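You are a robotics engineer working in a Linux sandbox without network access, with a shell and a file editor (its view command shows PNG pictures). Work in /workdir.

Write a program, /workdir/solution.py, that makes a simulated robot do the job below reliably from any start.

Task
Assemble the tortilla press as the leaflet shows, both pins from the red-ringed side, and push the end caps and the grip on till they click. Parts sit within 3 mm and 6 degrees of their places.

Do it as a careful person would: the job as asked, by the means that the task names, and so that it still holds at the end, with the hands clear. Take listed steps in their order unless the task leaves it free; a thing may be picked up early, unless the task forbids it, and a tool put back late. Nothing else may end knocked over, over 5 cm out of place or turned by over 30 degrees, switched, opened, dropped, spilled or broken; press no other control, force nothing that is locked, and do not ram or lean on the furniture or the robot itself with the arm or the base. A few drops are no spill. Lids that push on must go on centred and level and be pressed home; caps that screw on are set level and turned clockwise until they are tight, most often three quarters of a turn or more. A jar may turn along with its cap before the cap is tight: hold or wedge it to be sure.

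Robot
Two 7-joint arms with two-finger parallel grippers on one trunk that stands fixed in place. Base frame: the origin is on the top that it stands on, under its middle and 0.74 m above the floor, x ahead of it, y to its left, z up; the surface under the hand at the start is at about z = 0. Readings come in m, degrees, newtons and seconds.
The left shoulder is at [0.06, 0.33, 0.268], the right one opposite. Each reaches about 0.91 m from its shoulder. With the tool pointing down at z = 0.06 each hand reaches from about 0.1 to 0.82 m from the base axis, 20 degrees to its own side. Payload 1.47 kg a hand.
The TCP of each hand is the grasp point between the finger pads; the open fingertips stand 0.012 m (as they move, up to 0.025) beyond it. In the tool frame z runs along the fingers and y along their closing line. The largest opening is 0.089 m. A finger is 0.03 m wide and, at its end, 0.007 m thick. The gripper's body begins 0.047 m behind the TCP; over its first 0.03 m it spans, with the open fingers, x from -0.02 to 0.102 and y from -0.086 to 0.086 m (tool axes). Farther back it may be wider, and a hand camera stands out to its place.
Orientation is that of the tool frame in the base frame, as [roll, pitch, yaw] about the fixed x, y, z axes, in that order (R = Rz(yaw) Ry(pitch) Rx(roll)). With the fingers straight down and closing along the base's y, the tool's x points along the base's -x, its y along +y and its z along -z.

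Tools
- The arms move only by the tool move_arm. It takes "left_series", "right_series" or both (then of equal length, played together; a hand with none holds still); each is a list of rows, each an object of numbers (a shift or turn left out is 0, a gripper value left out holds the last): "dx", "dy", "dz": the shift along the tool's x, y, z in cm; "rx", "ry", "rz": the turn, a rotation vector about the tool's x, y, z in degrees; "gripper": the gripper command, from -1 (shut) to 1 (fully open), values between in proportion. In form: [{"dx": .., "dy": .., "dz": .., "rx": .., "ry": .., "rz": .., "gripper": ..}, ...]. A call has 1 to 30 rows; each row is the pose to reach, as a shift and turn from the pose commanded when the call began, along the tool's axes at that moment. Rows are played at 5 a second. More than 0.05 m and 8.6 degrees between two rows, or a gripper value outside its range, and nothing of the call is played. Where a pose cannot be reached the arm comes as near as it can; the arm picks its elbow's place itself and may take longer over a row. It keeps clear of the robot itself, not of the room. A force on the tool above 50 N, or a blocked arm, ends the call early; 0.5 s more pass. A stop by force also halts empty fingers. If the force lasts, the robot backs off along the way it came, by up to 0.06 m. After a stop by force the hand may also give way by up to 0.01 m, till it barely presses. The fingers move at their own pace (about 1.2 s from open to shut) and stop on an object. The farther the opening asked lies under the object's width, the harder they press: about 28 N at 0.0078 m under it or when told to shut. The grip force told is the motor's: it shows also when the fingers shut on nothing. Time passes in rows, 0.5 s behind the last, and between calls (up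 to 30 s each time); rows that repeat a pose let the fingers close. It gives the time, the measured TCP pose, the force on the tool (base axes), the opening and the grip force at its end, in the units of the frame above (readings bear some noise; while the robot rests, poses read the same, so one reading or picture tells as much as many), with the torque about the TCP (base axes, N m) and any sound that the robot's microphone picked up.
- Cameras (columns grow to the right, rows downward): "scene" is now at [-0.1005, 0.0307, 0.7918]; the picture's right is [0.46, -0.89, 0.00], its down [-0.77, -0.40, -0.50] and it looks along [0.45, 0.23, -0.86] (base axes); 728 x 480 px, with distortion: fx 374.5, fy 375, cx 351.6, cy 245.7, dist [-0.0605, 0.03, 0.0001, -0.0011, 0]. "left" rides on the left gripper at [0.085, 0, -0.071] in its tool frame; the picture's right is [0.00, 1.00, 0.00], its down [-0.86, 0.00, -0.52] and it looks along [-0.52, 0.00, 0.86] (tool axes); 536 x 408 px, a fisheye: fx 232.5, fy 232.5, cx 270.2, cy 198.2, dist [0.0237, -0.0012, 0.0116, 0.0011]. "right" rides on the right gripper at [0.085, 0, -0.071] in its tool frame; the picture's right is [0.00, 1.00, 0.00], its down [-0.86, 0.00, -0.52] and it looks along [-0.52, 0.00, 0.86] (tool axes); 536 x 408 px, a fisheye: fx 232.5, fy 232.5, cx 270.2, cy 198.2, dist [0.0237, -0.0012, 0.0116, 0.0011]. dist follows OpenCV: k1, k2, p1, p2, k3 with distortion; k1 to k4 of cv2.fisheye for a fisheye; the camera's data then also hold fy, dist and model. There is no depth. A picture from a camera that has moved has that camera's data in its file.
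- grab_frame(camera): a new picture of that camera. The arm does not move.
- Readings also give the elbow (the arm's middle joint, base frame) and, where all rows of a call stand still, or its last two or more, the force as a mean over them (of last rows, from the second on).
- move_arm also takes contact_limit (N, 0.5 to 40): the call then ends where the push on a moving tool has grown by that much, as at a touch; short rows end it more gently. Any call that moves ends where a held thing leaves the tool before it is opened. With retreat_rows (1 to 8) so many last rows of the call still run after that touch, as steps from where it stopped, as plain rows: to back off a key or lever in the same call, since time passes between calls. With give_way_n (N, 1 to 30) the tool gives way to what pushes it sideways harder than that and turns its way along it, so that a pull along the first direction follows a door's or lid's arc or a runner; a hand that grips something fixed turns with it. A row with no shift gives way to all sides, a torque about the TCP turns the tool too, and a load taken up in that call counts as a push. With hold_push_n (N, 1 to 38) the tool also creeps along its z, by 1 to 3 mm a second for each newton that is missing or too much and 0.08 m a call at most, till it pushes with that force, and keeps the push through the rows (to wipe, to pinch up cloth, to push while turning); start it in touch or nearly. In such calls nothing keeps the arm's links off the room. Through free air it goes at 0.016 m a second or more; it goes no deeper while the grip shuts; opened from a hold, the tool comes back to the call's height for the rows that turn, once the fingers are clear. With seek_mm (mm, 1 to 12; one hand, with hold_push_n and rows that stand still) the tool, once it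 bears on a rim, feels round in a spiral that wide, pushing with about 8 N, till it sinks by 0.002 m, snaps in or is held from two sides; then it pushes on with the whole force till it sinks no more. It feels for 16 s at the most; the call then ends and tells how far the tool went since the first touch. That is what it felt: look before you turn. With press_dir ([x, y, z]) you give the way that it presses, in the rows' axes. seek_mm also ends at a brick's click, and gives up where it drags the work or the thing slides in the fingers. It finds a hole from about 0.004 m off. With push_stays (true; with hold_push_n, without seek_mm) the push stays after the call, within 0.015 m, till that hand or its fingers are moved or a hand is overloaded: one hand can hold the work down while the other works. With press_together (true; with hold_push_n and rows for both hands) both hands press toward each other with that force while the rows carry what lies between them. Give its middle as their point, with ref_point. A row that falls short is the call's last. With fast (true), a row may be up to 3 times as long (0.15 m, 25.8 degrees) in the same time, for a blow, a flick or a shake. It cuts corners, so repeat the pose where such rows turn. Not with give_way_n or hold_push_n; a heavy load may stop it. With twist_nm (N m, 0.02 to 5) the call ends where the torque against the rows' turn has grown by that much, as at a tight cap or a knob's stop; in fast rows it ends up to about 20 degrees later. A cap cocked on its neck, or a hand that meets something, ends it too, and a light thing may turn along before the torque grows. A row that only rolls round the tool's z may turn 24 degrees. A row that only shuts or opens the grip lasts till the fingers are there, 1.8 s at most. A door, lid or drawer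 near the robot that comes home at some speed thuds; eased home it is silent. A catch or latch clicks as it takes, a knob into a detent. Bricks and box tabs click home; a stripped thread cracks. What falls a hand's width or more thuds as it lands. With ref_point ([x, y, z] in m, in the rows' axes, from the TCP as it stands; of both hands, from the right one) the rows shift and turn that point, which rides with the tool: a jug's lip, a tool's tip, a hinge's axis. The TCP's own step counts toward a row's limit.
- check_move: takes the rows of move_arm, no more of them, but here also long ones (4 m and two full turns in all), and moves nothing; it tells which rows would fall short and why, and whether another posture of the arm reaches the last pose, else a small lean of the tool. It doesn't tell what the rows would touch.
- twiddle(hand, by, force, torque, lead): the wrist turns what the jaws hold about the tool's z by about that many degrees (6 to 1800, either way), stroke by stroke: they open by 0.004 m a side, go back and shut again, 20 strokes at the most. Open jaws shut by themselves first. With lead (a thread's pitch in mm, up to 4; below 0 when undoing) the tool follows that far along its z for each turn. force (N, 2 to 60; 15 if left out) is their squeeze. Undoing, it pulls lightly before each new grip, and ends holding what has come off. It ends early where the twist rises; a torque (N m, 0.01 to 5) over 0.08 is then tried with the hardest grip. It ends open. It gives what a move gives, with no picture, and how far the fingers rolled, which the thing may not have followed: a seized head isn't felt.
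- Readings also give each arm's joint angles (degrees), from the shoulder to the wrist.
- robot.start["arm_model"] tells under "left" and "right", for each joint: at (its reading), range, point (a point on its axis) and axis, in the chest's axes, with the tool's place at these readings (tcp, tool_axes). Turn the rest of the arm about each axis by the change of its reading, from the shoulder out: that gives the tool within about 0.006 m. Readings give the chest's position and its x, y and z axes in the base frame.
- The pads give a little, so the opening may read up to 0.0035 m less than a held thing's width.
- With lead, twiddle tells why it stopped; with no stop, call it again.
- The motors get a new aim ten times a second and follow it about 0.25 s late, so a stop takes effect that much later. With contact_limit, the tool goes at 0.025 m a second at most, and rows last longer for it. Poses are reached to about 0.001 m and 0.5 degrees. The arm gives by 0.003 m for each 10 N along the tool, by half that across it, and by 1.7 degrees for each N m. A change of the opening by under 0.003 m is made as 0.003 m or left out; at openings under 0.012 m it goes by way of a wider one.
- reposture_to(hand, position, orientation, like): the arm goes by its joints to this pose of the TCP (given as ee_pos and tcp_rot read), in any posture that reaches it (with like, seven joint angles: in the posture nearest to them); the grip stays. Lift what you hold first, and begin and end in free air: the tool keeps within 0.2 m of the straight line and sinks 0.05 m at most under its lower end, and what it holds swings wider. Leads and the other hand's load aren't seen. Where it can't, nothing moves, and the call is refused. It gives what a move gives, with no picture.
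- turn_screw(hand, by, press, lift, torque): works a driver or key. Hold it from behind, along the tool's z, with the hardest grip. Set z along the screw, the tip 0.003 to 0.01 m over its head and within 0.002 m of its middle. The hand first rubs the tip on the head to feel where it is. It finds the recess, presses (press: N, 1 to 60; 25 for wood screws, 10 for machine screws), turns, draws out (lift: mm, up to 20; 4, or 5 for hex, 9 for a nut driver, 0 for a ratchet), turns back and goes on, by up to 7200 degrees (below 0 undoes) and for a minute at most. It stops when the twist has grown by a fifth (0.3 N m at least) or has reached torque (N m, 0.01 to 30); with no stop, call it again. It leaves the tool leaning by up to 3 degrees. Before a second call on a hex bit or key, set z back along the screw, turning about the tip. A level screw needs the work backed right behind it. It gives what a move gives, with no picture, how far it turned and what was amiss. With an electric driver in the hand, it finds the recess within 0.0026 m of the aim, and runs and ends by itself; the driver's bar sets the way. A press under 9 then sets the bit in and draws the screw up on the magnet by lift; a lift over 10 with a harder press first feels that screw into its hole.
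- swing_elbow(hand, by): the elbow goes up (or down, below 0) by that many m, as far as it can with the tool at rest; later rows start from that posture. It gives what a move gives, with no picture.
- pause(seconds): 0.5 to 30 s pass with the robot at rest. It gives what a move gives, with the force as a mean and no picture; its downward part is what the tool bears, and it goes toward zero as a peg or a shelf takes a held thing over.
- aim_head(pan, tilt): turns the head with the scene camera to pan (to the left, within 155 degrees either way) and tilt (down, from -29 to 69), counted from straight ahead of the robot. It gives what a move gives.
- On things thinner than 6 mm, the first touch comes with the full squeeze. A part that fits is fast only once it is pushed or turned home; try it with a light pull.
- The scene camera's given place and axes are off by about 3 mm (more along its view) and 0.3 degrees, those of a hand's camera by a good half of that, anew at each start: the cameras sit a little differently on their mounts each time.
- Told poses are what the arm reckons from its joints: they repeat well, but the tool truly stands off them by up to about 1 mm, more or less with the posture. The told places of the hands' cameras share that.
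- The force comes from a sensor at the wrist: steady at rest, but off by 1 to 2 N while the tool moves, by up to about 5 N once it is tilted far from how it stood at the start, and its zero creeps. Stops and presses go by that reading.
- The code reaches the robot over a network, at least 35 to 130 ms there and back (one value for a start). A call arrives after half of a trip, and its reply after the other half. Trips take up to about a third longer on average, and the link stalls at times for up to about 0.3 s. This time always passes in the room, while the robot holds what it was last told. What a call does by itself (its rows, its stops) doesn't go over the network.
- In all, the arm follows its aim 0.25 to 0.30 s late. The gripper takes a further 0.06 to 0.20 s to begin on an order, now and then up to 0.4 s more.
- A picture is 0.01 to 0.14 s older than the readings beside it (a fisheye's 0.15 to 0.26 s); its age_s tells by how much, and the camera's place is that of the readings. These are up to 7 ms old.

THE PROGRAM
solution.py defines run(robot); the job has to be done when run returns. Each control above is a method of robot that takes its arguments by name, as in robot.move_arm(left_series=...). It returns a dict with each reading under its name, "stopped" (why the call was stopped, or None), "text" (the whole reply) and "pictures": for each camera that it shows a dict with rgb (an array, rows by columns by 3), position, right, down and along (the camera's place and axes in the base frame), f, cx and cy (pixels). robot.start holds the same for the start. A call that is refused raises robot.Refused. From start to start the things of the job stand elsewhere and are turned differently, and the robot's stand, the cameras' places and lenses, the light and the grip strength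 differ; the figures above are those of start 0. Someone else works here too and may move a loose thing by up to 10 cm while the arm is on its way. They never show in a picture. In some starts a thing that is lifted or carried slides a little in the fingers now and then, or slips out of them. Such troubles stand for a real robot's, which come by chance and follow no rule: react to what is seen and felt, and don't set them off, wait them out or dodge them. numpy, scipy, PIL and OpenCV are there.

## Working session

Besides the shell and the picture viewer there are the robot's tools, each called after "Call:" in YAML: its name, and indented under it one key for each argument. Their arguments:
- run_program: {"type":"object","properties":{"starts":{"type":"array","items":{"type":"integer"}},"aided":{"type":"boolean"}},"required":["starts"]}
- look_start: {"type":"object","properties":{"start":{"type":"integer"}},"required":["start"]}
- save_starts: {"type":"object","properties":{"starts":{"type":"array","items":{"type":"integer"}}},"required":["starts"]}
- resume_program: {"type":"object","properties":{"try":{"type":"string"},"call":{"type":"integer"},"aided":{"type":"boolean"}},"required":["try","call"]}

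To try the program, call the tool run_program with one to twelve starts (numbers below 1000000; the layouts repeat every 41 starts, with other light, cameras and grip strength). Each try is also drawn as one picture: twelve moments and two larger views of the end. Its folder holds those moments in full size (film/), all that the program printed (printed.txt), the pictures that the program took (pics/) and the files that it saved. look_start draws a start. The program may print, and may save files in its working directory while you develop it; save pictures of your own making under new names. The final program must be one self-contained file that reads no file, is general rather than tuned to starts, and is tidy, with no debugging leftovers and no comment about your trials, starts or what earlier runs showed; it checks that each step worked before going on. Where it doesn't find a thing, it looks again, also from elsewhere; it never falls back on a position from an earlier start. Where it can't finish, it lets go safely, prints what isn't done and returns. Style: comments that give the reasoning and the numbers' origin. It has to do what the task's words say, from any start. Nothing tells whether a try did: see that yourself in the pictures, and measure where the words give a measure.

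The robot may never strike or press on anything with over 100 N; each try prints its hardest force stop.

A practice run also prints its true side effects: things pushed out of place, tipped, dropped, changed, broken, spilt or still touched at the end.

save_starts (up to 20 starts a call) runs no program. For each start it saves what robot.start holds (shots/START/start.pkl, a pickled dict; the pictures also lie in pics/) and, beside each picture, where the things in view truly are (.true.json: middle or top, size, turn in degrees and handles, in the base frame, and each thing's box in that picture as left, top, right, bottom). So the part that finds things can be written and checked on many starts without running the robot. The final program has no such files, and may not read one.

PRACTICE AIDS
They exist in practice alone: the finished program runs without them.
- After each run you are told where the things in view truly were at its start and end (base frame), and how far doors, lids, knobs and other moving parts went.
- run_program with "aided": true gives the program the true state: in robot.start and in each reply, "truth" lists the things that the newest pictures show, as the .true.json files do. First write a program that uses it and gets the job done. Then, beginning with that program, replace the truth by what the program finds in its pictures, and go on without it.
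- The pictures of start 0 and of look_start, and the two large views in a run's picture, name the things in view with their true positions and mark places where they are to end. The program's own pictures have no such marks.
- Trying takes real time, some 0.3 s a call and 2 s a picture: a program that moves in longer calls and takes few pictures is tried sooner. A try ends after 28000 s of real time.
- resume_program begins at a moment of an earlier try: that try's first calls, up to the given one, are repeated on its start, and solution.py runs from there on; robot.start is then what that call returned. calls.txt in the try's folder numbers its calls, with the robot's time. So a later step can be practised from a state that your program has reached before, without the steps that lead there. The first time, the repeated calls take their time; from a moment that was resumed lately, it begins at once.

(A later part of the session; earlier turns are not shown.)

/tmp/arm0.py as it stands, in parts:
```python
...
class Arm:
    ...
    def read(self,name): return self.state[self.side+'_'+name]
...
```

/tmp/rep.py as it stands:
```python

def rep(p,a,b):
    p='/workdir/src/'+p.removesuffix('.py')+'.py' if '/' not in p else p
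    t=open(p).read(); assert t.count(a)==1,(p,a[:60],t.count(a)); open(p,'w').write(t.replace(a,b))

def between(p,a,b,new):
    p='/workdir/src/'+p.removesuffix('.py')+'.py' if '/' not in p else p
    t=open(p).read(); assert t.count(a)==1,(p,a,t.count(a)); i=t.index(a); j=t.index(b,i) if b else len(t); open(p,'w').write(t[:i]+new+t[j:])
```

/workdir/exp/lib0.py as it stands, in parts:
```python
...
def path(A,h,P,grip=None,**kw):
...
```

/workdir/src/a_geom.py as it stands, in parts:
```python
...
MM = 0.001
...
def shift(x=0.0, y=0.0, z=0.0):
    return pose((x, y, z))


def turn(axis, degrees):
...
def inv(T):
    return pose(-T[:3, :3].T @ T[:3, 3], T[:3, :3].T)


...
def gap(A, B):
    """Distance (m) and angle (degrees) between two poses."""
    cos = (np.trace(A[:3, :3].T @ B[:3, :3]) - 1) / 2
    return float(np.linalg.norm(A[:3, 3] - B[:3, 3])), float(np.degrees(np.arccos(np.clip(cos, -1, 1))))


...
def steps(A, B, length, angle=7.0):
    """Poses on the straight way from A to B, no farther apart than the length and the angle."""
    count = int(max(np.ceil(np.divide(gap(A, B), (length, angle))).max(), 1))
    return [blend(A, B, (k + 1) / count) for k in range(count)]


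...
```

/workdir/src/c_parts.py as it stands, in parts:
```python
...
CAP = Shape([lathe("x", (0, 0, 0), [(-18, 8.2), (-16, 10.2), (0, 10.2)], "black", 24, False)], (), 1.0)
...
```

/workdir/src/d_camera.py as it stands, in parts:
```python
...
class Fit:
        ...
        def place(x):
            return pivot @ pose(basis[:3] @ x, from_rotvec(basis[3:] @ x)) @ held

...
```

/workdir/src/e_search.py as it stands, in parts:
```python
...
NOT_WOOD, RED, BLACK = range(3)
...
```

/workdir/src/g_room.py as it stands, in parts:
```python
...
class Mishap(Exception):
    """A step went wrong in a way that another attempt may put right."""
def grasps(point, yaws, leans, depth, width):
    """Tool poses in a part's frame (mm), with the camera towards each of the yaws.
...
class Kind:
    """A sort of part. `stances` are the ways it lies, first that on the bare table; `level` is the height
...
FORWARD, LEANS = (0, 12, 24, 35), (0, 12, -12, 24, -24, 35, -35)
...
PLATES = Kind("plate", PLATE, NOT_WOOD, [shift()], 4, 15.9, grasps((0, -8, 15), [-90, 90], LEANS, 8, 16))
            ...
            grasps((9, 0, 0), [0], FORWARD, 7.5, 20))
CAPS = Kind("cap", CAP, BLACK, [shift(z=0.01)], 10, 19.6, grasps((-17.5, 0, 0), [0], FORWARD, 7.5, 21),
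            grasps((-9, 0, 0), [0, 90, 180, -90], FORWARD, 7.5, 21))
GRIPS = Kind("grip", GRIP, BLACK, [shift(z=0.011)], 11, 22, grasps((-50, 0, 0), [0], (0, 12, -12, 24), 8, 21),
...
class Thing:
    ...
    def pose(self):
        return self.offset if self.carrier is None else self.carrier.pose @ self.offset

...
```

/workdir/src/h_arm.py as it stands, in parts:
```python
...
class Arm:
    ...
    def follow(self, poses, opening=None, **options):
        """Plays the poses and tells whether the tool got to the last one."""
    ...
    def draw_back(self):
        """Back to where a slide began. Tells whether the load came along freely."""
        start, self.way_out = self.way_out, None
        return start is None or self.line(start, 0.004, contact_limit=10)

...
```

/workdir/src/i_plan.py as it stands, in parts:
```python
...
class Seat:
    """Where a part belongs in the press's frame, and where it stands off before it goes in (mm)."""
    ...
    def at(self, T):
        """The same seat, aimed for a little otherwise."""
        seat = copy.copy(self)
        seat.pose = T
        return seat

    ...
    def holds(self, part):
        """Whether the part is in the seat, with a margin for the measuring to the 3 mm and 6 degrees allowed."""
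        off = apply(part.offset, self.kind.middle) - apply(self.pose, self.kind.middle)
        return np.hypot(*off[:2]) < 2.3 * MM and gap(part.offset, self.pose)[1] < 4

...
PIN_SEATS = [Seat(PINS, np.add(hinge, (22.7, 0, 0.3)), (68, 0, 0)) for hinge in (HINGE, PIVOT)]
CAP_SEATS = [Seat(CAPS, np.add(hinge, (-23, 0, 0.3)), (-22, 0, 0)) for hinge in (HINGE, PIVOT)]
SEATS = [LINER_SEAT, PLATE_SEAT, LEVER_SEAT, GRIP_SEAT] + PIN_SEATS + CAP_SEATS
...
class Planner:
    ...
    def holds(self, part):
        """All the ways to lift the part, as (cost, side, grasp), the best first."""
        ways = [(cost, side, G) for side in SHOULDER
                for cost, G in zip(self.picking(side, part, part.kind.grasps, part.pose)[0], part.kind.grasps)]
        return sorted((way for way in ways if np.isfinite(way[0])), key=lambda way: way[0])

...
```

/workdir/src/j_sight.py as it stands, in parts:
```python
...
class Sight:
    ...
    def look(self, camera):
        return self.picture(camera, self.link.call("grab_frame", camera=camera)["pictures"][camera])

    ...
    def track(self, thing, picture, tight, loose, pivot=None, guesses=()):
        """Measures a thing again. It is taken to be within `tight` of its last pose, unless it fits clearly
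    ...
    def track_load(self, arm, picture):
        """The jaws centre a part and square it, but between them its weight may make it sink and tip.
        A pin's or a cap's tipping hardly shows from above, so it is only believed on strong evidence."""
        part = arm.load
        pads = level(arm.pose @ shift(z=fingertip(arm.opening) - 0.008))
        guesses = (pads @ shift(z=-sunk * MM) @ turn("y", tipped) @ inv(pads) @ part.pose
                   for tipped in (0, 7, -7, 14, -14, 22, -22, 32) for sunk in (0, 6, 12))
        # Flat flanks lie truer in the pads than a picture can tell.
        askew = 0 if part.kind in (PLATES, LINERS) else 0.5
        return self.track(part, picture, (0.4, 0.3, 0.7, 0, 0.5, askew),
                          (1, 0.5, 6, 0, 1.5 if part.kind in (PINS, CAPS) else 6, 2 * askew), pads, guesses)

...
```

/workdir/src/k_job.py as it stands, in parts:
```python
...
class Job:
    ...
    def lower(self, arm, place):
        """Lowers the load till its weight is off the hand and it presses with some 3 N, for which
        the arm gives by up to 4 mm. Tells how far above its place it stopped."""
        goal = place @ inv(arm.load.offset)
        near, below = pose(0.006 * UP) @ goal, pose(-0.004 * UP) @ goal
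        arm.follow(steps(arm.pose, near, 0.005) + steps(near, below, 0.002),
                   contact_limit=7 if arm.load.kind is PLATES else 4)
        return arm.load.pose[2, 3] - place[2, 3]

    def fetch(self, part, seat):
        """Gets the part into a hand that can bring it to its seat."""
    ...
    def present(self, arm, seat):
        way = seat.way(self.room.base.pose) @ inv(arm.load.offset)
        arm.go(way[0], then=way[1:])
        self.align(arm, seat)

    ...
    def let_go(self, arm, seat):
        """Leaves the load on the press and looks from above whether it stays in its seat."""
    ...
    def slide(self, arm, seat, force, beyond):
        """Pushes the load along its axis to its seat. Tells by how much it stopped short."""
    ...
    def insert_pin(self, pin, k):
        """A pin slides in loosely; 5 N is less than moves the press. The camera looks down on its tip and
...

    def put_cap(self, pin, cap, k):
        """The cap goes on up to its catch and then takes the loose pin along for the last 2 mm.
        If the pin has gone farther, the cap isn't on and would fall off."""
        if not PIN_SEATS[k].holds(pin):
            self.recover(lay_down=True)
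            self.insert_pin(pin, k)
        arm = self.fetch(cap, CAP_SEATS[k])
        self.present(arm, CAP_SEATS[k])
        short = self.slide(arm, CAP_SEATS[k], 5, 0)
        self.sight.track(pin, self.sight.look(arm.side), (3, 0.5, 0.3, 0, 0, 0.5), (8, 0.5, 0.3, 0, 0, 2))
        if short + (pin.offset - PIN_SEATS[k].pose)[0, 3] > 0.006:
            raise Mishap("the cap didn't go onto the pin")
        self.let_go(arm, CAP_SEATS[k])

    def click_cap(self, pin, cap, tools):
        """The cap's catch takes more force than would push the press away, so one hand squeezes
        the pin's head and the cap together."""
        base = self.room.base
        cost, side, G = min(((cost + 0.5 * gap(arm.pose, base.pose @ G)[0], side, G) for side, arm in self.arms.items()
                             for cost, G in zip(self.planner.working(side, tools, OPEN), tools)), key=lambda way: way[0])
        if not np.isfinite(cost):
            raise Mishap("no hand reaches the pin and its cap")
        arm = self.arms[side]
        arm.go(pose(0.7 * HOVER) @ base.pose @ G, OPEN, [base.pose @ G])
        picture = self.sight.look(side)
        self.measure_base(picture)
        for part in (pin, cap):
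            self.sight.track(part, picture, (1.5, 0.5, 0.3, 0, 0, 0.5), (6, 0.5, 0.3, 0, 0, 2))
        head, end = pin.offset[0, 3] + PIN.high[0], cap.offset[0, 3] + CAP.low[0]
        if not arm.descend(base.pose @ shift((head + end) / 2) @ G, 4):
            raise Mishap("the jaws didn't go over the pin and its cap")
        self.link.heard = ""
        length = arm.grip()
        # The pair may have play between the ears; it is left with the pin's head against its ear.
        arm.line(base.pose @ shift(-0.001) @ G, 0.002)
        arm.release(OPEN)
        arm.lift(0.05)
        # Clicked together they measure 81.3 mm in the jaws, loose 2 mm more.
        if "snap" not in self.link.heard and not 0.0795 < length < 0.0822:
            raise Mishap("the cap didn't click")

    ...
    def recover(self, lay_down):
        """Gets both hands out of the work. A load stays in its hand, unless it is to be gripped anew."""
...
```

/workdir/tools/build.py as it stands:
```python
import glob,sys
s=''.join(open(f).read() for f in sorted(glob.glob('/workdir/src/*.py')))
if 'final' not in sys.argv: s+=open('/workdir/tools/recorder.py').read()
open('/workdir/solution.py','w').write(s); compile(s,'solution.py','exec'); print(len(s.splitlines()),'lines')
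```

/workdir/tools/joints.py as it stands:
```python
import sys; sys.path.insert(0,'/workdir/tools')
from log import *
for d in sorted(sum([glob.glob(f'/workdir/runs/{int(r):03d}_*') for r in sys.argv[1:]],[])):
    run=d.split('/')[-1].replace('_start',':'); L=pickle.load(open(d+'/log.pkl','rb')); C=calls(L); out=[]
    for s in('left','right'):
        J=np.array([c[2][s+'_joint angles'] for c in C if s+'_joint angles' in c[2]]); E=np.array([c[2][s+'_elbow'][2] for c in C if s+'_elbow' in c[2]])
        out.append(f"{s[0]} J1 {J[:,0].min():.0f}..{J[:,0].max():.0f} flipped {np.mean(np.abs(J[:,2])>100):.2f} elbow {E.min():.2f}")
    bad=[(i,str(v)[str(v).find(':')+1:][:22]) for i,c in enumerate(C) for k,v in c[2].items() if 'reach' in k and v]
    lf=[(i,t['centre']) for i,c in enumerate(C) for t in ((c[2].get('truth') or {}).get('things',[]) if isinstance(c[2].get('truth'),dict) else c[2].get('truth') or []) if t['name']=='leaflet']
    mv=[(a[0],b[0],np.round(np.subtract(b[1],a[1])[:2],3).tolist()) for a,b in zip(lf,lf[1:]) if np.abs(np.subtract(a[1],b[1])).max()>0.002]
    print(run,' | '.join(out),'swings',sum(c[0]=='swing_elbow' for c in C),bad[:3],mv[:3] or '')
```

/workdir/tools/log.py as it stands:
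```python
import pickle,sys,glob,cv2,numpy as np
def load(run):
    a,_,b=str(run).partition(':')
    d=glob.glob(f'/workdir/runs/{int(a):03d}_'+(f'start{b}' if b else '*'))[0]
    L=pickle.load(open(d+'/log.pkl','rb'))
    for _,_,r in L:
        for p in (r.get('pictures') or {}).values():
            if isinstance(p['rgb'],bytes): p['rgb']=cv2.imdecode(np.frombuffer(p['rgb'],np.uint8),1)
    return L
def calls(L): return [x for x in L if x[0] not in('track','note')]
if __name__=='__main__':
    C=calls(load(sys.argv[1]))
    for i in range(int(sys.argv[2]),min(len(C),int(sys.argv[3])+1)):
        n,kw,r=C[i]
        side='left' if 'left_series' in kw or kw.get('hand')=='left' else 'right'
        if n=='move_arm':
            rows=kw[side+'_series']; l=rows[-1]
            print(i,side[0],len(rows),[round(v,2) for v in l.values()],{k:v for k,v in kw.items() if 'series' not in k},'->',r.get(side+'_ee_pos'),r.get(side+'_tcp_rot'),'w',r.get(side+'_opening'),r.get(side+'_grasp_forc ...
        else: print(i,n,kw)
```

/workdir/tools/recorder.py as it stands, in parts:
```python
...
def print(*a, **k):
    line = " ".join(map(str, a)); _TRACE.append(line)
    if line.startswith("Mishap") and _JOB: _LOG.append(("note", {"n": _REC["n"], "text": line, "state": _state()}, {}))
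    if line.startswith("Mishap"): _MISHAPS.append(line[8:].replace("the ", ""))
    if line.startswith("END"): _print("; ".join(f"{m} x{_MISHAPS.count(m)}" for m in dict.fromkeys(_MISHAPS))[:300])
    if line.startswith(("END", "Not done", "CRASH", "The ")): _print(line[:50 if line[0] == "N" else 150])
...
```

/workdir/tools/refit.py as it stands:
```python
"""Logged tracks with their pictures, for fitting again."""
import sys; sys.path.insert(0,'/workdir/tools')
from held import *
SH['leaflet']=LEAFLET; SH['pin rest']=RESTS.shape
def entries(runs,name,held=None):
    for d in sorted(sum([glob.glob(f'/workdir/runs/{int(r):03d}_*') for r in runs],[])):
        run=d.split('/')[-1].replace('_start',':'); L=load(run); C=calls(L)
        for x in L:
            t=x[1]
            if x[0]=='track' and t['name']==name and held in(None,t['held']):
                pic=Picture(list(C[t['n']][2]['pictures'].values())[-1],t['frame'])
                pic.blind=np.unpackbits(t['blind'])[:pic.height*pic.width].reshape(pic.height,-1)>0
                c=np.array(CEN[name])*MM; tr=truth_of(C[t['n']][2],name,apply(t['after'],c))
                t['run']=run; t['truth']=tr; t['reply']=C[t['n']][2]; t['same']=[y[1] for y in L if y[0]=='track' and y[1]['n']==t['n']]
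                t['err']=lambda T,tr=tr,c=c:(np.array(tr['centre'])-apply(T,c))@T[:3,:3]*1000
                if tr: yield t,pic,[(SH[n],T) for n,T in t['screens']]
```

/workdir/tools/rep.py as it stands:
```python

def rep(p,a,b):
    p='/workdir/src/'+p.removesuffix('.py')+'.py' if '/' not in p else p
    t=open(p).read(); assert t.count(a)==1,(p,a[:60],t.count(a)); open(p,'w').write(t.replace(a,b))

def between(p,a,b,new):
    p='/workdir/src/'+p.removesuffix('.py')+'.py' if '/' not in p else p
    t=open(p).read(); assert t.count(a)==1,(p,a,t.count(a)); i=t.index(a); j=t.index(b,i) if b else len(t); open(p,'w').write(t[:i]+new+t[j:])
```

```bash
cd /workdir && cat > /tmp/e3.py <<'EOF'
exec(open('/workdir/tools/rep.py').read())
between('k_job','    def put_cap(self, pin, cap, k):','    def click_cap(','''    def track_pin(self, pin, k, picture):
        """In its ears, a pin can only have slid along them."""
        guesses = (self.room.base.pose @ PIN_SEATS[k].pose @ shift(out * MM) for out in range(0, 25, 5))
        return self.sight.track(pin, picture, (2, 0.5, 0.3, 0, 0, 0.5), (6, 0.5, 0.3, 0, 0, 2), guesses=guesses)

    def put_cap(self, pin, cap, k):
        """The cap goes on up to its catch and then takes the loose pin along for the last 2 mm. If the pin
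        has gone farther, the cap isn't on and would fall off; it is then tried lower and higher."""
        seat = CAP_SEATS[k]
        for raised in (0, -0.8, 0.8):
            if not PIN_SEATS[k].holds(pin):
                self.recover(lay_down=True)
                self.insert_pin(pin, k)
            arm, aim = self.fetch(cap, seat), seat.at(shift(z=raised * MM) @ seat.pose)
            self.present(arm, aim)
            short = self.slide(arm, aim, 5, 0)
            seen = self.track_pin(pin, k, self.sight.look(arm.side))
            if seen and short + (pin.offset - PIN_SEATS[k].pose)[0, 3] < 0.006:
                return self.let_go(arm, seat)
            arm.draw_back()
            self.track_pin(pin, k, self.sight.look(arm.side))
        raise Mishap("the cap didn't go onto the pin")

''')
rep('k_job','''        arm.follow(steps(arm.pose, near, 0.005) + steps(near, below, 0.002),
                   contact_limit=7 if arm.load.kind is PLATES else 4)
        return arm.load.pose[2, 3] - place[2, 3]''','''        for _ in range(2):
            arm.follow(steps(arm.pose, near, 0.005) + steps(near, below, 0.002),
                       contact_limit=7 if arm.load.kind is PLATES else 4)
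            height = arm.load.pose[2, 3] - place[2, 3]
            if height < 0.003:
                break
        return height''')
rep('k_job','''the arm gives by up to 4 mm. Tells how far above its place it stopped."""''','''the arm gives by up to 4 mm. Tells how far above its place it stopped. A mere brush
        may stop it too, so it goes on once more."""''')
rep('g_room','''CAPS = Kind("cap", CAP, BLACK, [shift(z=0.01)], 10, 19.6, grasps((-17.5, 0, 0), [0], FORWARD, 7.5, 21),
            grasps((-9, 0, 0), [0, 90, 180, -90], FORWARD, 7.5, 21))''','''# A cap has eight sides and lies on one of its edges, with its mouth a little raised.
CAPS = Kind("cap", CAP, BLACK, [shift(z=0.0106) @ turn("y", -3)], 10, 20.2,
            grasps((-17.5, 0, 0), [0], FORWARD, 6.5, 21), grasps((-9, 0, 0), [0, 90, 180, -90], FORWARD, 7, 21))''')
rep('i_plan','CAP_SEATS = [Seat(CAPS, np.add(hinge, (-23, 0, 0.3))','CAP_SEATS = [Seat(CAPS, np.add(hinge, (-23, 0, 0))')
rep('j_sight','''        guesses = (pads @ shift(z=-sunk * MM) @ turn("y", tipped) @ inv(pads) @ part.pose
                   for tipped in (0, 7, -7, 14, -14, 22, -22, 32) for sunk in (0, 6, 12))''','''        guesses = (pads @ shift(z=-sunk * MM) @ turn("y", tipped) @ inv(pads) @ part.pose
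                   for tipped in ([0] if part.kind is CAPS else (0, 7, -7, 14, -14, 22, -22, 32)) for sunk in (0, 6, 12))''')
EOF
python3 /tmp/e3.py; python3 tools/build.py; export OMP_NUM_THREADS=1 OPENBLAS_NUM_THREADS=1; cat tools/held.py; python3 - <<'EOF'
import sys; sys.path.insert(0,'/workdir/tools')
from refit import *
for t,pic,sc in entries([19],'lever',True):
    if gap(t['before'],t['after'])[0]>0.001 or True: print(t['run'],t['n'],np.round(t['scores'],2),'before',np.round(t['err'](t['before']),1),'after',np.round(t['err'](t['after']),1),t['truth']['tilt'])
EOF
```

```text
2042 lines
"""held.py RUN: estimate vs truth for held things"""
import sys,glob; sys.path.insert(0,'/workdir/tools')
from show import *
NAME={'pin':'press pin','cap':'end cap','grip':'lever grip','lever':'press lever','plate':'pressing plate','liner':'press liner','base':'tortilla press base'}
CEN={'pin':(-21.5,0,0),'cap':(-9,0,0),'grip':(-37.4,0,0),'lever':(0,-113,0),'plate':(0,-20,13),'liner':(16.5,0,11),'base':(0,0,36)}
def truth_of(r,name,near):
    T=r.get('truth'); T=T['things'] if isinstance(T,dict) else T
    c=[t for t in T or [] if t['name']==NAME[name]]
    return min(c,key=lambda t:np.linalg.norm(np.array(t['centre'])-near)) if c else None
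if __name__=='__main__':
  for d in sorted(glob.glob(f'/workdir/runs/{int(sys.argv[1]):03d}_*')):
    st=d.split('start')[-1]; L=load(f'{sys.argv[1]}:{st}'); C=calls(L); last=None
    for x in L:
        if x[0]=='track' and x[1]['held']:
            t=x[1]; n=t['name']; c=np.array(CEN[n])*MM
            tr=truth_of(C[t['n']][2],n,apply(t['after'],c))
            if tr is None: continue
            e0,e1=[(np.array(tr['centre'])-apply(t[k],c))@t[k][:3,:3]*1000 for k in ('before','after')]
            if np.abs(np.r_[e0,e1]).max()>float(sys.argv[2]) or tr['tilt'] not in (0,90):
                pitch=Rotation.from_matrix(t['after'][:3,:3]).as_euler('xyz',True)
                print(st,t['n'],n,t['ok'],np.round(t['scores'],2),'true-before',e0.round(1),'true-after',e1.round(1),'tilt',tr['tilt'],'est',pitch[:2].round(1))
019:11 176 [0.5 0.6] before [-0.3 -3.2 -0.3] after [ 0.1 -1.6  2. ] 90
019:11 178 [0.63 0.64] before [ 0.5 -1.7  2.1] after [ 0.5 -1.7  2.1] 91
019:11 182 [0.61 0.61] before [ 0.3 -1.   3. ] after [ 0.3 -1.   3. ] 91
019:11 186 [0.61 0.62] before [ 0.3 -1.6  2.2] after [ 0.2 -1.5  2.3] 91
019:11 188 [0.64 0.66] before [ 0.7 -1.   2.2] after [ 0.7 -0.9  2.3] 91
019:11 196 [0.61 0.62] before [ 0.7 -1.   2.6] after [ 0.6 -0.9  3. ] 92
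019:11 198 [0.66 0.66] before [ 0.1 -1.3  2.4] after [ 0.2 -1.3  2.6] 92
019:12 150 [0.54 0.55 0.57 0.57 0.2 ] before [-0.6  0.1  0.1] after [-0.5 -0.2  0.1] 90
019:12 152 [0.52 0.55 0.55 0.55 0.19] before [-0.2  0.1  0.6] after [-0.2  0.   0.6] 90
019:13 172 [0.64 0.65] before [-0.8  0.3 -0.1] after [-0.8 -0.  -0.1] 90
019:13 174 [0.62 0.64] before [-1.3  0.1 -0. ] after [-1.2  0.  -0.1] 90
019:14 144 [0.75 0.75] before [-0.2 -0.7  0.8] after [ 0.  -0.5  0.7] 90
019:14 146 [0.73 0.74] before [ 0.4 -0.6  0.8] after [ 0.4 -0.6  0.7] 90
019:15 127 [0.51 0.54 0.54 0.55 0.18] before [ 0.6 -1.2 -0.3] after [ 0.7 -1.1 -0.3] 90
019:15 129 [0.5  0.58] before [-0.1 -1.1  0.1] after [ 0.2 -0.2  2.5] 90
019:17 145 [0.58 0.58] before [-0.  -0.3  0.3] after [ 0.  -0.1  0.2] 90
019:17 147 [0.57 0.58] before [ 0.3 -0.1  0.4] after [ 0.3 -0.1  0.3] 90
019:3 156 [0.83 0.78] before [-1.1  0.1 -0.2] after [-0.9 -0.1 -0.1] 90
019:3 158 [0.84 0.82] before [-0.3 -0.8 -0.1] after [-0.3 -0.8 -0.1] 90
```

Call:
run_program:
  starts: [18,19,20,21,23,24,25,26,27,28]
  aided: true

```text
start 18: the program ran to its end; ended at 624 s after 350 calls; force stops 0; side effects: none; picture: runs/020_start18/film.png
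truly, at the start (base frame, m): tortilla press base middle [0.305, 0.262, 0.036], turned -103.0 degrees; press liner middle [0.293, 0.036, 0.011], turned 180.0 degrees; pressing plate middle [0.356, 0.485, 0.013], turned 88.0 degrees; press lever middle [0.333, 0.609, 0.008], turned -89.0 degrees; press pin middle [0.391, -0.106, 0.02], turned 11.0 degrees; press pin middle [0.449, -0.095, 0.02], turned -169.0 degrees; lever grip middle [0.293, 0.679, 0.011], turned -98.0 degrees; end cap middle [0.096, -0.079, 0.01], turned -98.0 degrees; end cap middle [0.214, -0.141, 0.01], turned -87.0 degrees; pin rest middle [0.419, -0.095, 0.011], turned -79.0 degrees; leaflet middle [0.584, 0.25, 0.133], turned -90.0 degrees
truly, at the end (base frame, m): tortilla press base middle [0.307, 0.102, 0.036], turned -89.0 degrees; press liner middle [0.307, 0.086, 0.035], turned -89.0 degrees; pressing plate middle [0.287, 0.101, 0.041], turned -89.0 degrees; press lever middle [0.308, 0.101, 0.062], turned -88.0 degrees; press pin middle [0.192, 0.098, 0.039], turned 1.0 degrees; press pin middle [0.422, 0.103, 0.062], turned -179.0 degrees; lever grip middle [0.209, 0.098, 0.062], turned -88.0 degrees; end cap middle [0.421, 0.136, 0.062], turned -179.0 degrees; end cap middle [0.191, 0.132, 0.039], turned -179.0 degrees; leaflet middle [0.583, -0.001, 0.133], turned -81.0 degrees; pin rest middle [0.419, -0.095, 0.011], turned -79.0 degrees
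truly, parts that move: stove front left knob turns from 180 (shut) to 0 (open) degrees: 180 at the start, 180 to 180 on the way, 180 at the end

END calls=350 t=623.6 cpu=50

start 19: the program ran to its end; ended at 530 s after 298 calls; force stops 0; side effects: none; picture: runs/020_start19/film.png
truly, at the start (base frame, m): tortilla press base middle [0.311, 0.24, 0.036], turned -85.0 degrees; press liner middle [0.289, 0.04, 0.011], turned -180.0 degrees; pressing plate middle [0.272, 0.46, 0.013], turned 77.0 degrees; press lever middle [0.372, 0.598, 0.008], turned -95.0 degrees; press pin middle [0.429, -0.106, 0.02], turned -31.0 degrees; press pin middle [0.48, -0.137, 0.02], turned 149.0 degrees; lever grip middle [0.394, 0.673, 0.011], turned -112.0 degrees; end cap middle [0.151, -0.099, 0.01], turned -69.0 degrees; end cap middle [0.135, -0.017, 0.01], turned -109.0 degrees; leaflet middle [0.573, 0.287, 0.133], turned -89.0 degrees; pin rest middle [0.458, -0.116, 0.011], turned -121.0 degrees
truly, at the end (base frame, m): tortilla press base middle [0.314, 0.205, 0.036], turned -57.0 degrees; press liner middle [0.322, 0.192, 0.035], turned -58.0 degrees; pressing plate middle [0.297, 0.195, 0.041], turned -57.0 degrees; press lever middle [0.315, 0.205, 0.062], turned -57.0 degrees; press pin middle [0.218, 0.142, 0.039], turned 32.0 degrees; press pin middle [0.412, 0.266, 0.062], turned -145.0 degrees; lever grip middle [0.232, 0.151, 0.062], turned -57.0 degrees; end cap middle [0.393, 0.294, 0.062], turned -139.0 degrees; end cap middle [0.2, 0.171, 0.039], turned 32.0 degrees; leaflet middle [0.573, 0.287, 0.133], turned -89.0 degrees; pin rest middle [0.458, -0.116, 0.011], turned -121.0 degrees
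truly, parts that move: stove front left knob turns from 180 (shut) to 0 (open) degrees: 180 at the start, 180 to 180 on the way, 180 at the end
lever slipped out of fingers x1
END calls=298 t=529.5 cpu=46

start 20: the program ran to its end; ended at 320 s after 184 calls; force stops 0; side effects: none; picture: runs/020_start20/film.png
truly, at the start (base frame, m): tortilla press base middle [0.252, -0.21, 0.036], turned -95.0 degrees; press liner middle [0.255, -0.415, 0.011], turned 176.0 degrees; pressing plate middle [0.218, 0.011, 0.013], turned -2.0 degrees; press lever middle [0.253, 0.154, 0.008], turned -96.0 degrees; press pin middle [0.378, -0.571, 0.02], turned 6.0 degrees; press pin middle [0.436, -0.564, 0.02], turned -173.0 degrees; lever grip middle [0.306, 0.213, 0.011], turned -91.0 degrees; end cap middle [0.228, -0.566, 0.01], turned -55.0 degrees; end cap middle [0.288, -0.595, 0.01], turned -122.0 degrees; stove front left knob middle [0.036, -0.935, 0.117], turned to 180.0 degrees (shut 180.0, open 0.0); leaflet middle [0.496, -0.116, 0.133], turned -90.0 degrees
truly, at the end (base frame, m): tortilla press base middle [0.251, -0.174, 0.036], turned -122.0 degrees; press liner middle [0.241, -0.189, 0.035], turned -122.0 degrees; pressing plate middle [0.233, -0.164, 0.041], turned -123.0 degrees; press lever middle [0.252, -0.175, 0.062], turned -123.0 degrees; press pin middle [0.377, -0.57, 0.02], turned 6.0 degrees; press pin middle [0.153, -0.113, 0.038], turned 148.0 degrees; lever grip middle [0.306, 0.213, 0.011], turned -91.0 degrees; end cap middle [0.171, -0.085, 0.038], turned 147.0 degrees; leaflet middle [0.496, -0.116, 0.133], turned -90.0 degrees; pin rest middle [0.406, -0.561, 0.011], turned -84.0 degrees
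truly, parts that move: stove front left knob turns from 180 (shut) to 0 (open) degrees: 180 at the start, 180 to 180 on the way, 180 at the end
Not done: pin the lever, cap the lever's pin, clic
fingers didn't close on plate x1; right arm has no free way x8
END calls=184 t=319.7 cpu=44

start 21: the program ran to its end; ended at 377 s after 233 calls; force stops 0; side effects: none; picture: runs/020_start21/film.png
truly, at the start (base frame, m): tortilla press base middle [0.373, -0.151, 0.036], turned -43.0 degrees; press liner middle [0.529, -0.263, 0.011], turned -135.0 degrees; pressing plate middle [0.249, 0.041, 0.013], turned 47.0 degrees; press lever middle [0.169, 0.19, 0.008], turned -50.0 degrees; press pin middle [0.682, -0.343, 0.02], turned 42.0 degrees; press pin middle [0.725, -0.303, 0.02], turned -137.0 degrees; lever grip middle [0.032, 0.156, 0.011], turned -15.0 degrees; end cap middle [0.384, -0.387, 0.01], turned -76.0 degrees; end cap middle [0.528, -0.485, 0.01], turned -32.0 degrees; leaflet middle [0.64, -0.007, 0.133], turned -49.0 degrees; pin rest middle [0.699, -0.318, 0.011], turned -47.0 degrees
truly, at the end (base frame, m): tortilla press base middle [0.373, -0.151, 0.036], turned -44.0 degrees; press liner middle [0.385, -0.161, 0.035], turned -43.0 degrees; pressing plate middle [0.359, -0.165, 0.041], turned -44.0 degrees; press lever middle [0.25, 0.139, 0.006], turned -147.0 degrees; press pin middle [0.294, -0.235, 0.038], turned 46.0 degrees; press pin middle [0.725, -0.303, 0.02], turned -137.0 degrees; lever grip middle [0.032, 0.156, 0.011], turned -15.0 degrees; end cap middle [0.384, -0.387, 0.01], turned -76.0 degrees; end cap middle [0.27, -0.211, 0.038], turned -134.0 degrees; leaflet middle [0.64, -0.007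, 0.133], turned -49.0 degrees
truly, parts that move: stove front left knob turns from 180 (shut) to 0 (open) degrees: 180 at the start, 180 to 180 on the way, 180 at the end
Not done: lay in the lever, pin the lever, cap the
liner slipped out of fingers x1; lever slipped out of fingers x1; fingers didn't close on lever x7
END calls=233 t=376.7 cpu=43

start 23: the program ran to its end; ended at 549 s after 318 calls; force stops 0; side effects: none; picture: runs/020_start23/film.png
truly, at the start (base frame, m): tortilla press base middle [0.262, 0.253, 0.036], turned -94.0 degrees; press liner middle [0.276, 0.053, 0.011], turned -174.0 degrees; pressing plate middle [0.204, 0.479, 0.013], turned -90.0 degrees; press lever middle [0.198, 0.597, 0.008], turned -90.0 degrees; press pin middle [0.439, -0.069, 0.02], turned 18.0 degrees; press pin middle [0.495, -0.051, 0.02], turned -162.0 degrees; lever grip middle [0.398, 0.671, 0.011], turned -86.0 degrees; end cap middle [0.128, -0.029, 0.01], turned -68.0 degrees; end cap middle [0.238, -0.152, 0.01], turned -90.0 degrees; pin rest middle [0.465, -0.054, 0.011], turned -72.0 degrees; leaflet middle [0.552, 0.364, 0.133], turned -86.0 degrees
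truly, at the end (base frame, m): tortilla press base middle [0.306, 0.136, 0.036], turned -81.0 degrees; press liner middle [0.308, 0.121, 0.035], turned -81.0 degrees; pressing plate middle [0.286, 0.133, 0.041], turned -81.0 degrees; press lever middle [0.308, 0.136, 0.062], turned -80.0 degrees; press pin middle [0.193, 0.117, 0.039], turned 9.0 degrees; press pin middle [0.42, 0.153, 0.062], turned -171.0 degrees; lever grip middle [0.21, 0.119, 0.062], turned -80.0 degrees; end cap middle [0.415, 0.186, 0.062], turned 9.0 degrees; end cap middle [0.188, 0.15, 0.039], turned 9.0 degrees; pin rest middle [0.465, -0.054, 0.011], turned -72.0 degrees; leaflet middle [0.552, 0.364, 0.133], turned -86.0 degrees
truly, parts that move: stove front left knob turns from 180 (shut) to 0 (open) degrees: 180 at the start, 180 to 180 on the way, 180 at the end

END calls=318 t=548.5 cpu=44

start 24: the program ran to its end; ended at 469 s after 289 calls; force stops 0; side effects: none; picture: runs/020_start24/film.png
truly, at the start (base frame, m): tortilla press base middle [0.301, 0.246, 0.036], turned -90.0 degrees; press liner middle [0.267, 0.037, 0.011], turned 176.0 degrees; pressing plate middle [0.358, 0.46, 0.013], turned -85.0 degrees; press lever middle [0.345, 0.62, 0.008], turned -90.0 degrees; press pin middle [0.346, -0.157, 0.02], turned 35.0 degrees; press pin middle [0.395, -0.123, 0.02], turned -145.0 degrees; lever grip middle [0.287, 0.672, 0.011], turned -114.0 degrees; end cap middle [0.25, -0.088, 0.01], turned -106.0 degrees; end cap middle [0.212, -0.174, 0.01], turned -89.0 degrees; leaflet middle [0.584, 0.25, 0.133], turned -90.0 degrees; pin rest middle [0.367, -0.134, 0.011], turned -55.0 degrees
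truly, at the end (base frame, m): tortilla press base middle [0.344, 0.09, 0.036], turned -94.0 degrees; press liner middle [0.342, 0.074, 0.035], turned -93.0 degrees; pressing plate middle [0.323, 0.091, 0.041], turned -94.0 degrees; press lever middle [0.345, 0.09, 0.062], turned -93.0 degrees; press pin middle [0.229, 0.096, 0.038], turned -4.0 degrees; press pin middle [0.458, 0.082, 0.061], turned 176.0 degrees; lever grip middle [0.246, 0.096, 0.062], turned -93.0 degrees; end cap middle [0.461, 0.116, 0.061], turned 176.0 degrees; end cap middle [0.231, 0.13, 0.038], turned 176.0 degrees; leaflet middle [0.584, 0.25, 0.133], turned -90.0 degrees; pin rest middle [0.366, -0.134, 0.011], turned -55.0 degrees
truly, parts that move: stove front left knob turns from 180 (shut) to 0 (open) degrees: 180 at the start, 180 to 180 on the way, 180 at the end
base is nowhere to be seen x1; lever slipped out of fingers x2
END calls=289 t=468.5 cpu=42

start 25: the program ran to its end; ended at 505 s after 311 calls; force stops 0; side effects: none; picture: runs/020_start25/film.png
truly, at the start (base frame, m): tortilla press base middle [0.389, -0.116, 0.036], turned -43.0 degrees; press liner middle [0.488, -0.306, 0.011], turned -132.0 degrees; pressing plate middle [0.212, 0.037, 0.013], turned -47.0 degrees; press lever middle [0.178, 0.186, 0.008], turned -46.0 degrees; press pin middle [0.692, -0.332, 0.02], turned 69.0 degrees; press pin middle [0.713, -0.277, 0.02], turned -111.0 degrees; lever grip middle [0.077, 0.162, 0.011], turned -47.0 degrees; end cap middle [0.529, -0.464, 0.01], turned -9.0 degrees; end cap middle [0.592, -0.435, 0.01], turned -61.0 degrees; leaflet middle [0.613, 0.058, 0.133], turned -46.0 degrees; pin rest middle [0.697, -0.302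, 0.011], turned -21.0 degrees
truly, at the end (base frame, m): tortilla press base middle [0.389, -0.116, 0.036], turned -43.0 degrees; pressing plate middle [0.375, -0.13, 0.041], turned -43.0 degrees; press lever middle [0.389, -0.115, 0.062], turned -43.0 degrees; press pin middle [0.311, -0.201, 0.038], turned 47.0 degrees; lever grip middle [0.136, 0.136, 0.011], turned 45.0 degrees; end cap middle [0.287, -0.178, 0.038], turned -134.0 degrees
truly, parts that move: stove front left knob turns from 180 (shut) to 0 (open) degrees: 180 at the start, 180 to 180 on the way, 180 at the end
Not done: push on the grip
left arm has no free way x8
END calls=311 t=505.4 cpu=50

start 26: the program ran to its end; ended at 529 s after 318 calls; force stops 0; side effects: none; picture: runs/020_start26/film.png
truly, at the start (base frame, m): tortilla press base middle [0.276, 0.236, 0.036], turned -88.0 degrees; press liner middle [0.296, 0.042, 0.011], turned 177.0 degrees; pressing plate middle [0.25, 0.473, 0.013], turned 0.0 degrees; press lever middle [0.259, 0.616, 0.008], turned -87.0 degrees; press pin middle [0.299, -0.108, 0.02], turned -31.0 degrees; press pin middle [0.35, -0.139, 0.02], turned 149.0 degrees; lever grip middle [0.225, 0.703, 0.011], turned -103.0 degrees; end cap middle [0.163, 0.03, 0.01], turned -97.0 degrees; end cap middle [0.188, -0.14, 0.01], turned -102.0 degrees; pin rest middle [0.328, -0.118, 0.011], turned -121.0 degrees; leaflet middle [0.573, 0.317, 0.133], turned -88.0 degrees
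truly, at the end (base frame, m): tortilla press base middle [0.324, 0.159, 0.036], turned -74.0 degrees; press liner middle [0.328, 0.144, 0.035], turned -74.0 degrees; pressing plate middle [0.304, 0.153, 0.041], turned -74.0 degrees; press lever middle [0.325, 0.159, 0.062], turned -74.0 degrees; press pin middle [0.214, 0.126, 0.039], turned 16.0 degrees; press pin middle [0.435, 0.189, 0.062], turned -162.0 degrees; lever grip middle [0.229, 0.131, 0.062], turned -74.0 degrees; end cap middle [0.425, 0.221, 0.062], turned -159.0 degrees; end cap middle [0.204, 0.159, 0.039], turned 16.0 degrees; leaflet middle [0.573, 0.317, 0.133], turned -88.0 degrees; pin rest middle [0.328, -0.118, 0.011], turned -121.0 degrees
truly, parts that move: stove front left knob turns from 180 (shut) to 0 (open) degrees: 180 at the start, 180 to 180 on the way, 180 at the end
grip didn't go onto lever x2
END calls=318 t=529.4 cpu=41

start 27: the program ran to its end; ended at 628 s after 382 calls; force stops 0; side effects: none; picture: runs/020_start27/film.png
truly, at the start (base frame, m): tortilla press base middle [0.368, 0.123, 0.036], turned -133.0 degrees; press liner middle [0.236, -0.027, 0.011], turned 132.0 degrees; pressing plate middle [0.503, 0.293, 0.013], turned -134.0 degrees; press lever middle [0.554, 0.459, 0.008], turned -137.0 degrees; press pin middle [0.101, -0.163, 0.02], turned -45.0 degrees; press pin middle [0.143, -0.204, 0.02], turned 136.0 degrees; lever grip middle [0.696, 0.447, 0.011], turned -165.0 degrees; end cap middle [0.166, -0.123, 0.01], turned -138.0 degrees; end cap middle [0.123, -0.085, 0.01], turned -112.0 degrees; leaflet middle [0.581, -0.034, 0.133], turned -131.0 degrees; pin rest middle [0.127, -0.179, 0.011], turned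 -134.0 degrees
truly, at the end (base frame, m): tortilla press base middle [0.368, 0.123, 0.036], turned -133.0 degrees; press liner middle [0.357, 0.112, 0.035], turned -132.0 degrees; pressing plate middle [0.353, 0.137, 0.041], turned -133.0 degrees; press lever middle [0.368, 0.122, 0.062], turned -133.0 degrees; press pin middle [0.282, 0.2, 0.038], turned -43.0 degrees; press pin middle [0.45, 0.043, 0.061], turned 137.0 degrees; lever grip middle [0.701, 0.443, 0.011], turned -165.0 degrees; end cap middle [0.305, 0.225, 0.038], turned 137.0 degrees; end cap middle [0.473, 0.068, 0.061], turned 137.0 degrees; stove front left knob middle [-0.282, -0.263, 0.117], turned to 180.0 degrees (shut 180.0, open 0.0); pin rest middle [0.126, -0.178, 0.011], turned -134.0 degrees
truly, parts that move: stove front left knob turns from 180 (shut) to 0 (open) degrees: 180 at the start, 180 to 180 on the way, 180 at the end
Not done: push on the grip
base is nowhere to be seen x2; plate isn't quite in its place x1; lever slipped out of fingers x1; right arm has no free way x8
END calls=382 t=627.9 cpu=60

start 28: the program ran to its end; ended at 412 s after 254 calls; force stops 0; side effects: none; picture: runs/020_start28/film.png
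truly, at the start (base frame, m): tortilla press base middle [0.358, -0.15, 0.036], turned -39.0 degrees; press liner middle [0.521, -0.275, 0.011], turned -136.0 degrees; pressing plate middle [0.211, -0.002, 0.013], turned -45.0 degrees; press lever middle [0.147, 0.167, 0.008], turned -50.0 degrees; press pin middle [0.64, -0.355, 0.02], turned 14.0 degrees; press pin middle [0.697, -0.341, 0.02], turned -166.0 degrees; lever grip middle [0.04, 0.187, 0.011], turned -79.0 degrees; end cap middle [0.464, -0.44, 0.01], turned -16.0 degrees; end cap middle [0.535, -0.49, 0.01], turned -36.0 degrees; leaflet middle [0.585, 0.044, 0.133], turned -43.0 degrees; pin rest middle [0.667, -0.342, 0.011], turned -76.0 degrees
truly, at the end (base frame, m): tortilla press base middle [0.364, -0.151, 0.036], turned -44.0 degrees; press liner middle [0.375, -0.162, 0.035], turned -44.0 degrees; pressing plate middle [0.35, -0.165, 0.041], turned -44.0 degrees; press lever middle [0.365, -0.149, 0.062], turned -45.0 degrees; press pin middle [0.284, -0.234, 0.038], turned 46.0 degrees; press pin middle [0.446, -0.07, 0.061], turned -134.0 degrees; lever grip middle [0.295, -0.22, 0.062], turned -45.0 degrees; end cap middle [0.421, -0.046, 0.061], turned 46.0 degrees; end cap middle [0.26, -0.21, 0.038], turned 46.0 degrees; leaflet middle [0.585, 0.044, 0.133], turned -43.0 degrees
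truly, parts that move: stove front left knob turns from 180 (shut) to 0 (open) degrees: 180 at the start, 180 to 180 on the way, 180 at the end
left arm has no free way x1; other hand can't hold press x1
END calls=254 t=412.0 cpu=39
```

```bash
cd /workdir && export OMP_NUM_THREADS=1 OPENBLAS_NUM_THREADS=1; python3 tools/joints.py 20 | cut -c1-330; grep -H "leaflet moved" runs/020*/trace.txt | cut -c10-80 | head -30; for s in 20 25 27 28; do echo == $s; n=$(grep -n "no free way" runs/020_start$s/trace.txt | head -1 | cut -d: -f1); sed -n "$((n-5)),$((n+7))p" runs/020_start$s/trace.txt | cut -c1-130; done; cat tools/replay.py
```

```text
020:18 l J1 -53..122 flipped 0.03 elbow 0.42 | r J1 -7..66 flipped 0.00 elbow 0.40 swings 0 [] [(186, 187, [-0.003, -0.253]), (324, 336, [0.002, 0.002])]
020:19 l J1 -67..60 flipped 0.00 elbow 0.43 | r J1 -25..89 flipped 0.00 elbow 0.35 swings 1 [] 
020:20 l J1 6..65 flipped 0.00 elbow 0.44 | r J1 -89..122 flipped 0.00 elbow 0.47 swings 2 [] 
020:21 l J1 -30..107 flipped 0.00 elbow 0.34 | r J1 -60..52 flipped 0.00 elbow 0.40 swings 1 [] 
020:23 l J1 -87..70 flipped 0.00 elbow 0.45 | r J1 2..92 flipped 0.00 elbow 0.42 swings 2 [] 
020:24 l J1 -73..54 flipped 0.00 elbow 0.46 | r J1 -25..37 flipped 0.00 elbow 0.36 swings 1 [] 
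020:25 l J1 -2..123 flipped 0.00 elbow 0.39 | r J1 -33..72 flipped 0.00 elbow 0.33 swings 3 [] 
020:26 l J1 -87..69 flipped 0.02 elbow 0.41 | r J1 11..84 flipped 0.00 elbow 0.42 swings 4 [(291, 'row 1')] 
020:27 l J1 -56..57 flipped 0.00 elbow 0.39 | r J1 -5..111 flipped 0.00 elbow 0.34 swings 3 [] 
020:28 l J1 -12..102 flipped 0.00 elbow 0.41 | r J1 -60..47 flipped 0.00 elbow 0.39 swings 1 [] 
start18/trace.txt:   leaflet moved (-0.5 15.3 0.0 | 0.0 0.0 0.3)
start18/trace.txt:   leaflet moved (-94.4 33.4 0.0 | 0.0 0.0 0.0)
start18/trace.txt:   leaflet moved (102.6 20.7 0.0 | 0.0 0.0 -0.4)
start18/trace.txt:   leaflet moved (47.2 0.9 0.0 | 0.0 0.0 -0.3)
start24/trace.txt:   leaflet moved (-9.3 17.8 0.0 | 0.0 0.0 -0.4)
start24/trace.txt:   leaflet moved (10.0 -18.7 0.0 | 0.0 0.0 0.3)
start26/trace.txt:   leaflet moved (-3.0 15.1 0.0 | 0.0 0.0 0.3)
start28/trace.txt:   leaflet moved (2.1 15.5 0.0 | 0.0 0.0 0.1)
== 20
   #166 track base True 0.78/0.78 n=229 d=(-0.1 -0.2 -0.1 | 0.0 0.0 -0.0)
   #166 track lever True 0.59/0.59 n=171 d=(0.5 0.5 -0.1 | 0.0 0.0 -0.1)
   seated lever True (0.5 0.5 -0.1 | 0.0 0.0 -0.1)
   seated lever True (0.5 0.5 -0.1 | 0.0 0.0 -0.1)
#168 t=300.7 pick pin right lean 12 at (381.1 -592.1 19.5 | 0.0 0.0 -84.1)
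Mishap: the right arm has no free way
#170 t=302.6 recover 
   seated lever True (0.5 0.5 -0.1 | 0.0 0.0 -0.1)
#170 t=302.6 pick pin right lean 0 at (381.1 -592.1 19.5 | 0.0 0.0 -84.1)
Mishap: the right arm has no free way
#172 t=304.5 recover 
   seated lever True (0.5 0.5 -0.1 | 0.0 0.0 -0.1)
#172 t=304.5 pick pin right lean 24 at (381.1 -592.1 19.5 | 0.0 0.0 -84.1)
== 25
   #212 t=362.9 r lim=5 F=[-0.1, -0.7, -0.1] w=0.0228 
   #213 track grip held True 0.99/0.99 n=72 d=(0.2 0.0 0.2 | 0.0 0.0 0.0)
   #213 track base True 0.88/0.88 n=160 d=(-0.0 0.1 0.1 | 0.0 0.0 0.0)
   #213 track lever True 0.48/0.54 n=57 d=(1.2 0.1 -0.6 | -0.3 -0.0 -0.4)
   #214 t=364.4 r lim=5 F=[0.3, -0.8, -0.2] w=0.0228 
Mishap: the left arm has no free way
#216 t=365.6 recover 
#217 t=367.9 present right
   #219 track grip held True 0.99/0.99 n=72 d=(0.1 -0.0 0.1 | 0.0 0.0 0.0)
   #219 track base True 0.87/0.87 n=157 d=(-0.3 -0.2 0.1 | 0.0 0.0 0.1)
   #219 track lever True 0.45/0.45 n=67 d=(-0.3 -0.1 0.0 | 0.0 -0.0 0.1)
   #220 t=371.7 r lim=5 F=[-0.1, -0.8, -0.4] w=0.0228 
   #221 track grip held True 0.99/0.99 n=72 d=(0.1 -0.0 0.1 | -0.0 -0.0 0.0)
== 27
   #282 t=476.0 l lim=5 F=[0.2, -0.9, -0.5] w=0.0229 
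   #283 track grip held True 0.97/0.97 n=55 d=(-0.2 -0.0 -0.0 | 0.0 0.0 -0.0)
   #283 track base True 0.87/0.87 n=140 d=(0.4 -0.6 0.0 | 0.0 0.0 0.0)
   #283 track lever True 0.63/0.67 n=55 d=(0.2 0.1 -0.0 | -0.1 0.0 -0.1)
   #284 t=477.7 l lim=5 F=[0.2, -1.2, -0.9] w=0.0229 
Mishap: the right arm has no free way
#286 t=478.9 recover 
#287 t=481.8 present left
   #289 track grip held True 0.97/0.97 n=61 d=(-0.0 -0.1 -0.2 | 0.0 0.0 -0.0)
   #289 track base True 0.78/0.78 n=138 d=(-0.1 0.1 0.0 | 0.0 0.0 0.1)
   #289 track lever True 0.53/0.55 n=54 d=(0.2 0.0 -0.0 | -0.0 0.0 -0.0)
   #290 t=486.0 l lim=5 F=[0.6, -0.9, -0.4] w=0.0229 
   #291 track grip held True 0.97/0.98 n=54 d=(-0.1 -0.0 -0.0 | 0.0 0.0 -0.0)
== 28
   #194 t=309.6 r lim=None F=[-4.5, -1.0, 5.2] w=0.0818 heard=snap
#200 t=315.0 pick grip left lean 35 at (75.8 193.6 11.0 | 0.0 0.0 10.9)
   #202 track grip True 0.87/0.87 n=76 d=(-0.0 -0.3 0.0 | 0.0 0.0 0.3)
   #203 t=324.3 l lim=6 F=[-0.3, 0.4, 0.7] w=0.0355 
#206 t=327.9 lay left
Mishap: the left arm has no free way
#208 t=329.0 recover 
Mishap: the other hand can't hold the press
#211 t=332.4 recover 
#211 t=332.4 lay left
   #213 track grip held True 0.82/0.86/0.86/0.38/0.49 n=33 d=(0.1 -0.1 -0.3 | 0.0 0.4 -0.1)
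   #214 t=338.6 l lim=4 F=[-0.1, 0.4, 1.5] w=0.0211 TOUCH
   lowered to -0.2
"""Replays a run's calls to its own solution.py (or the current src). Stops at the k-th Mishap made; gives the frames."""
import sys,glob; sys.path.insert(0,'/workdir/tools')
from log import *
class Stop(BaseException): pass
class Fake:
    class Refused(Exception): pass
    def __init__(s,C,upto): s.C,s.k,s.start,s.upto=C,0,C[0][2],upto
    def __getattr__(s,name):
        def call(**kw):
            s.k+=1
            if s.k>=len(s.C) or s.k>s.upto: raise Stop('end')
            if s.C[s.k][0]!=name: raise Stop(f'diverged at {s.k}: {name} vs {s.C[s.k][0]}')
            if 'refused' in s.C[s.k][2]: raise s.Refused(s.C[s.k][2]['refused'])
            return s.C[s.k][2]
        return call
def replay(run,mishap=None,upto=10**9,current=False,nth=1):
    a,b=run.split(':'); ns={'__name__':'sol'}
    src=''.join(open(f).read() for f in sorted(glob.glob('/workdir/src/*.py'))) if current else open(f'/workdir/runs/{int(a):03d}_start{b}/solution.py').read().split('# ---- development only')[0]
    exec(compile(src,'sol','exec'),ns); ns['print']=lambda *a,**k:None
    count=[0]
    def init(self,text):
        Exception.__init__(self,text)
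        if mishap and mishap in text:
            count[0]+=1
            if count[0]==nth: raise Stop(text)
    ns['Mishap'].__init__=init
    robot=Fake(calls(load(run)),upto); job=ns['Job'](robot); frames={}
    try: job.assemble()
    except Stop as e:
        print('stopped at call',robot.k,e); tb=e.__traceback__
        while tb: frames[tb.tb_frame.f_code.co_name]=dict(tb.tb_frame.f_locals); tb=tb.tb_next
    np.set_printoptions(precision=3,suppress=True,linewidth=200)
    return ns,job,frames
```

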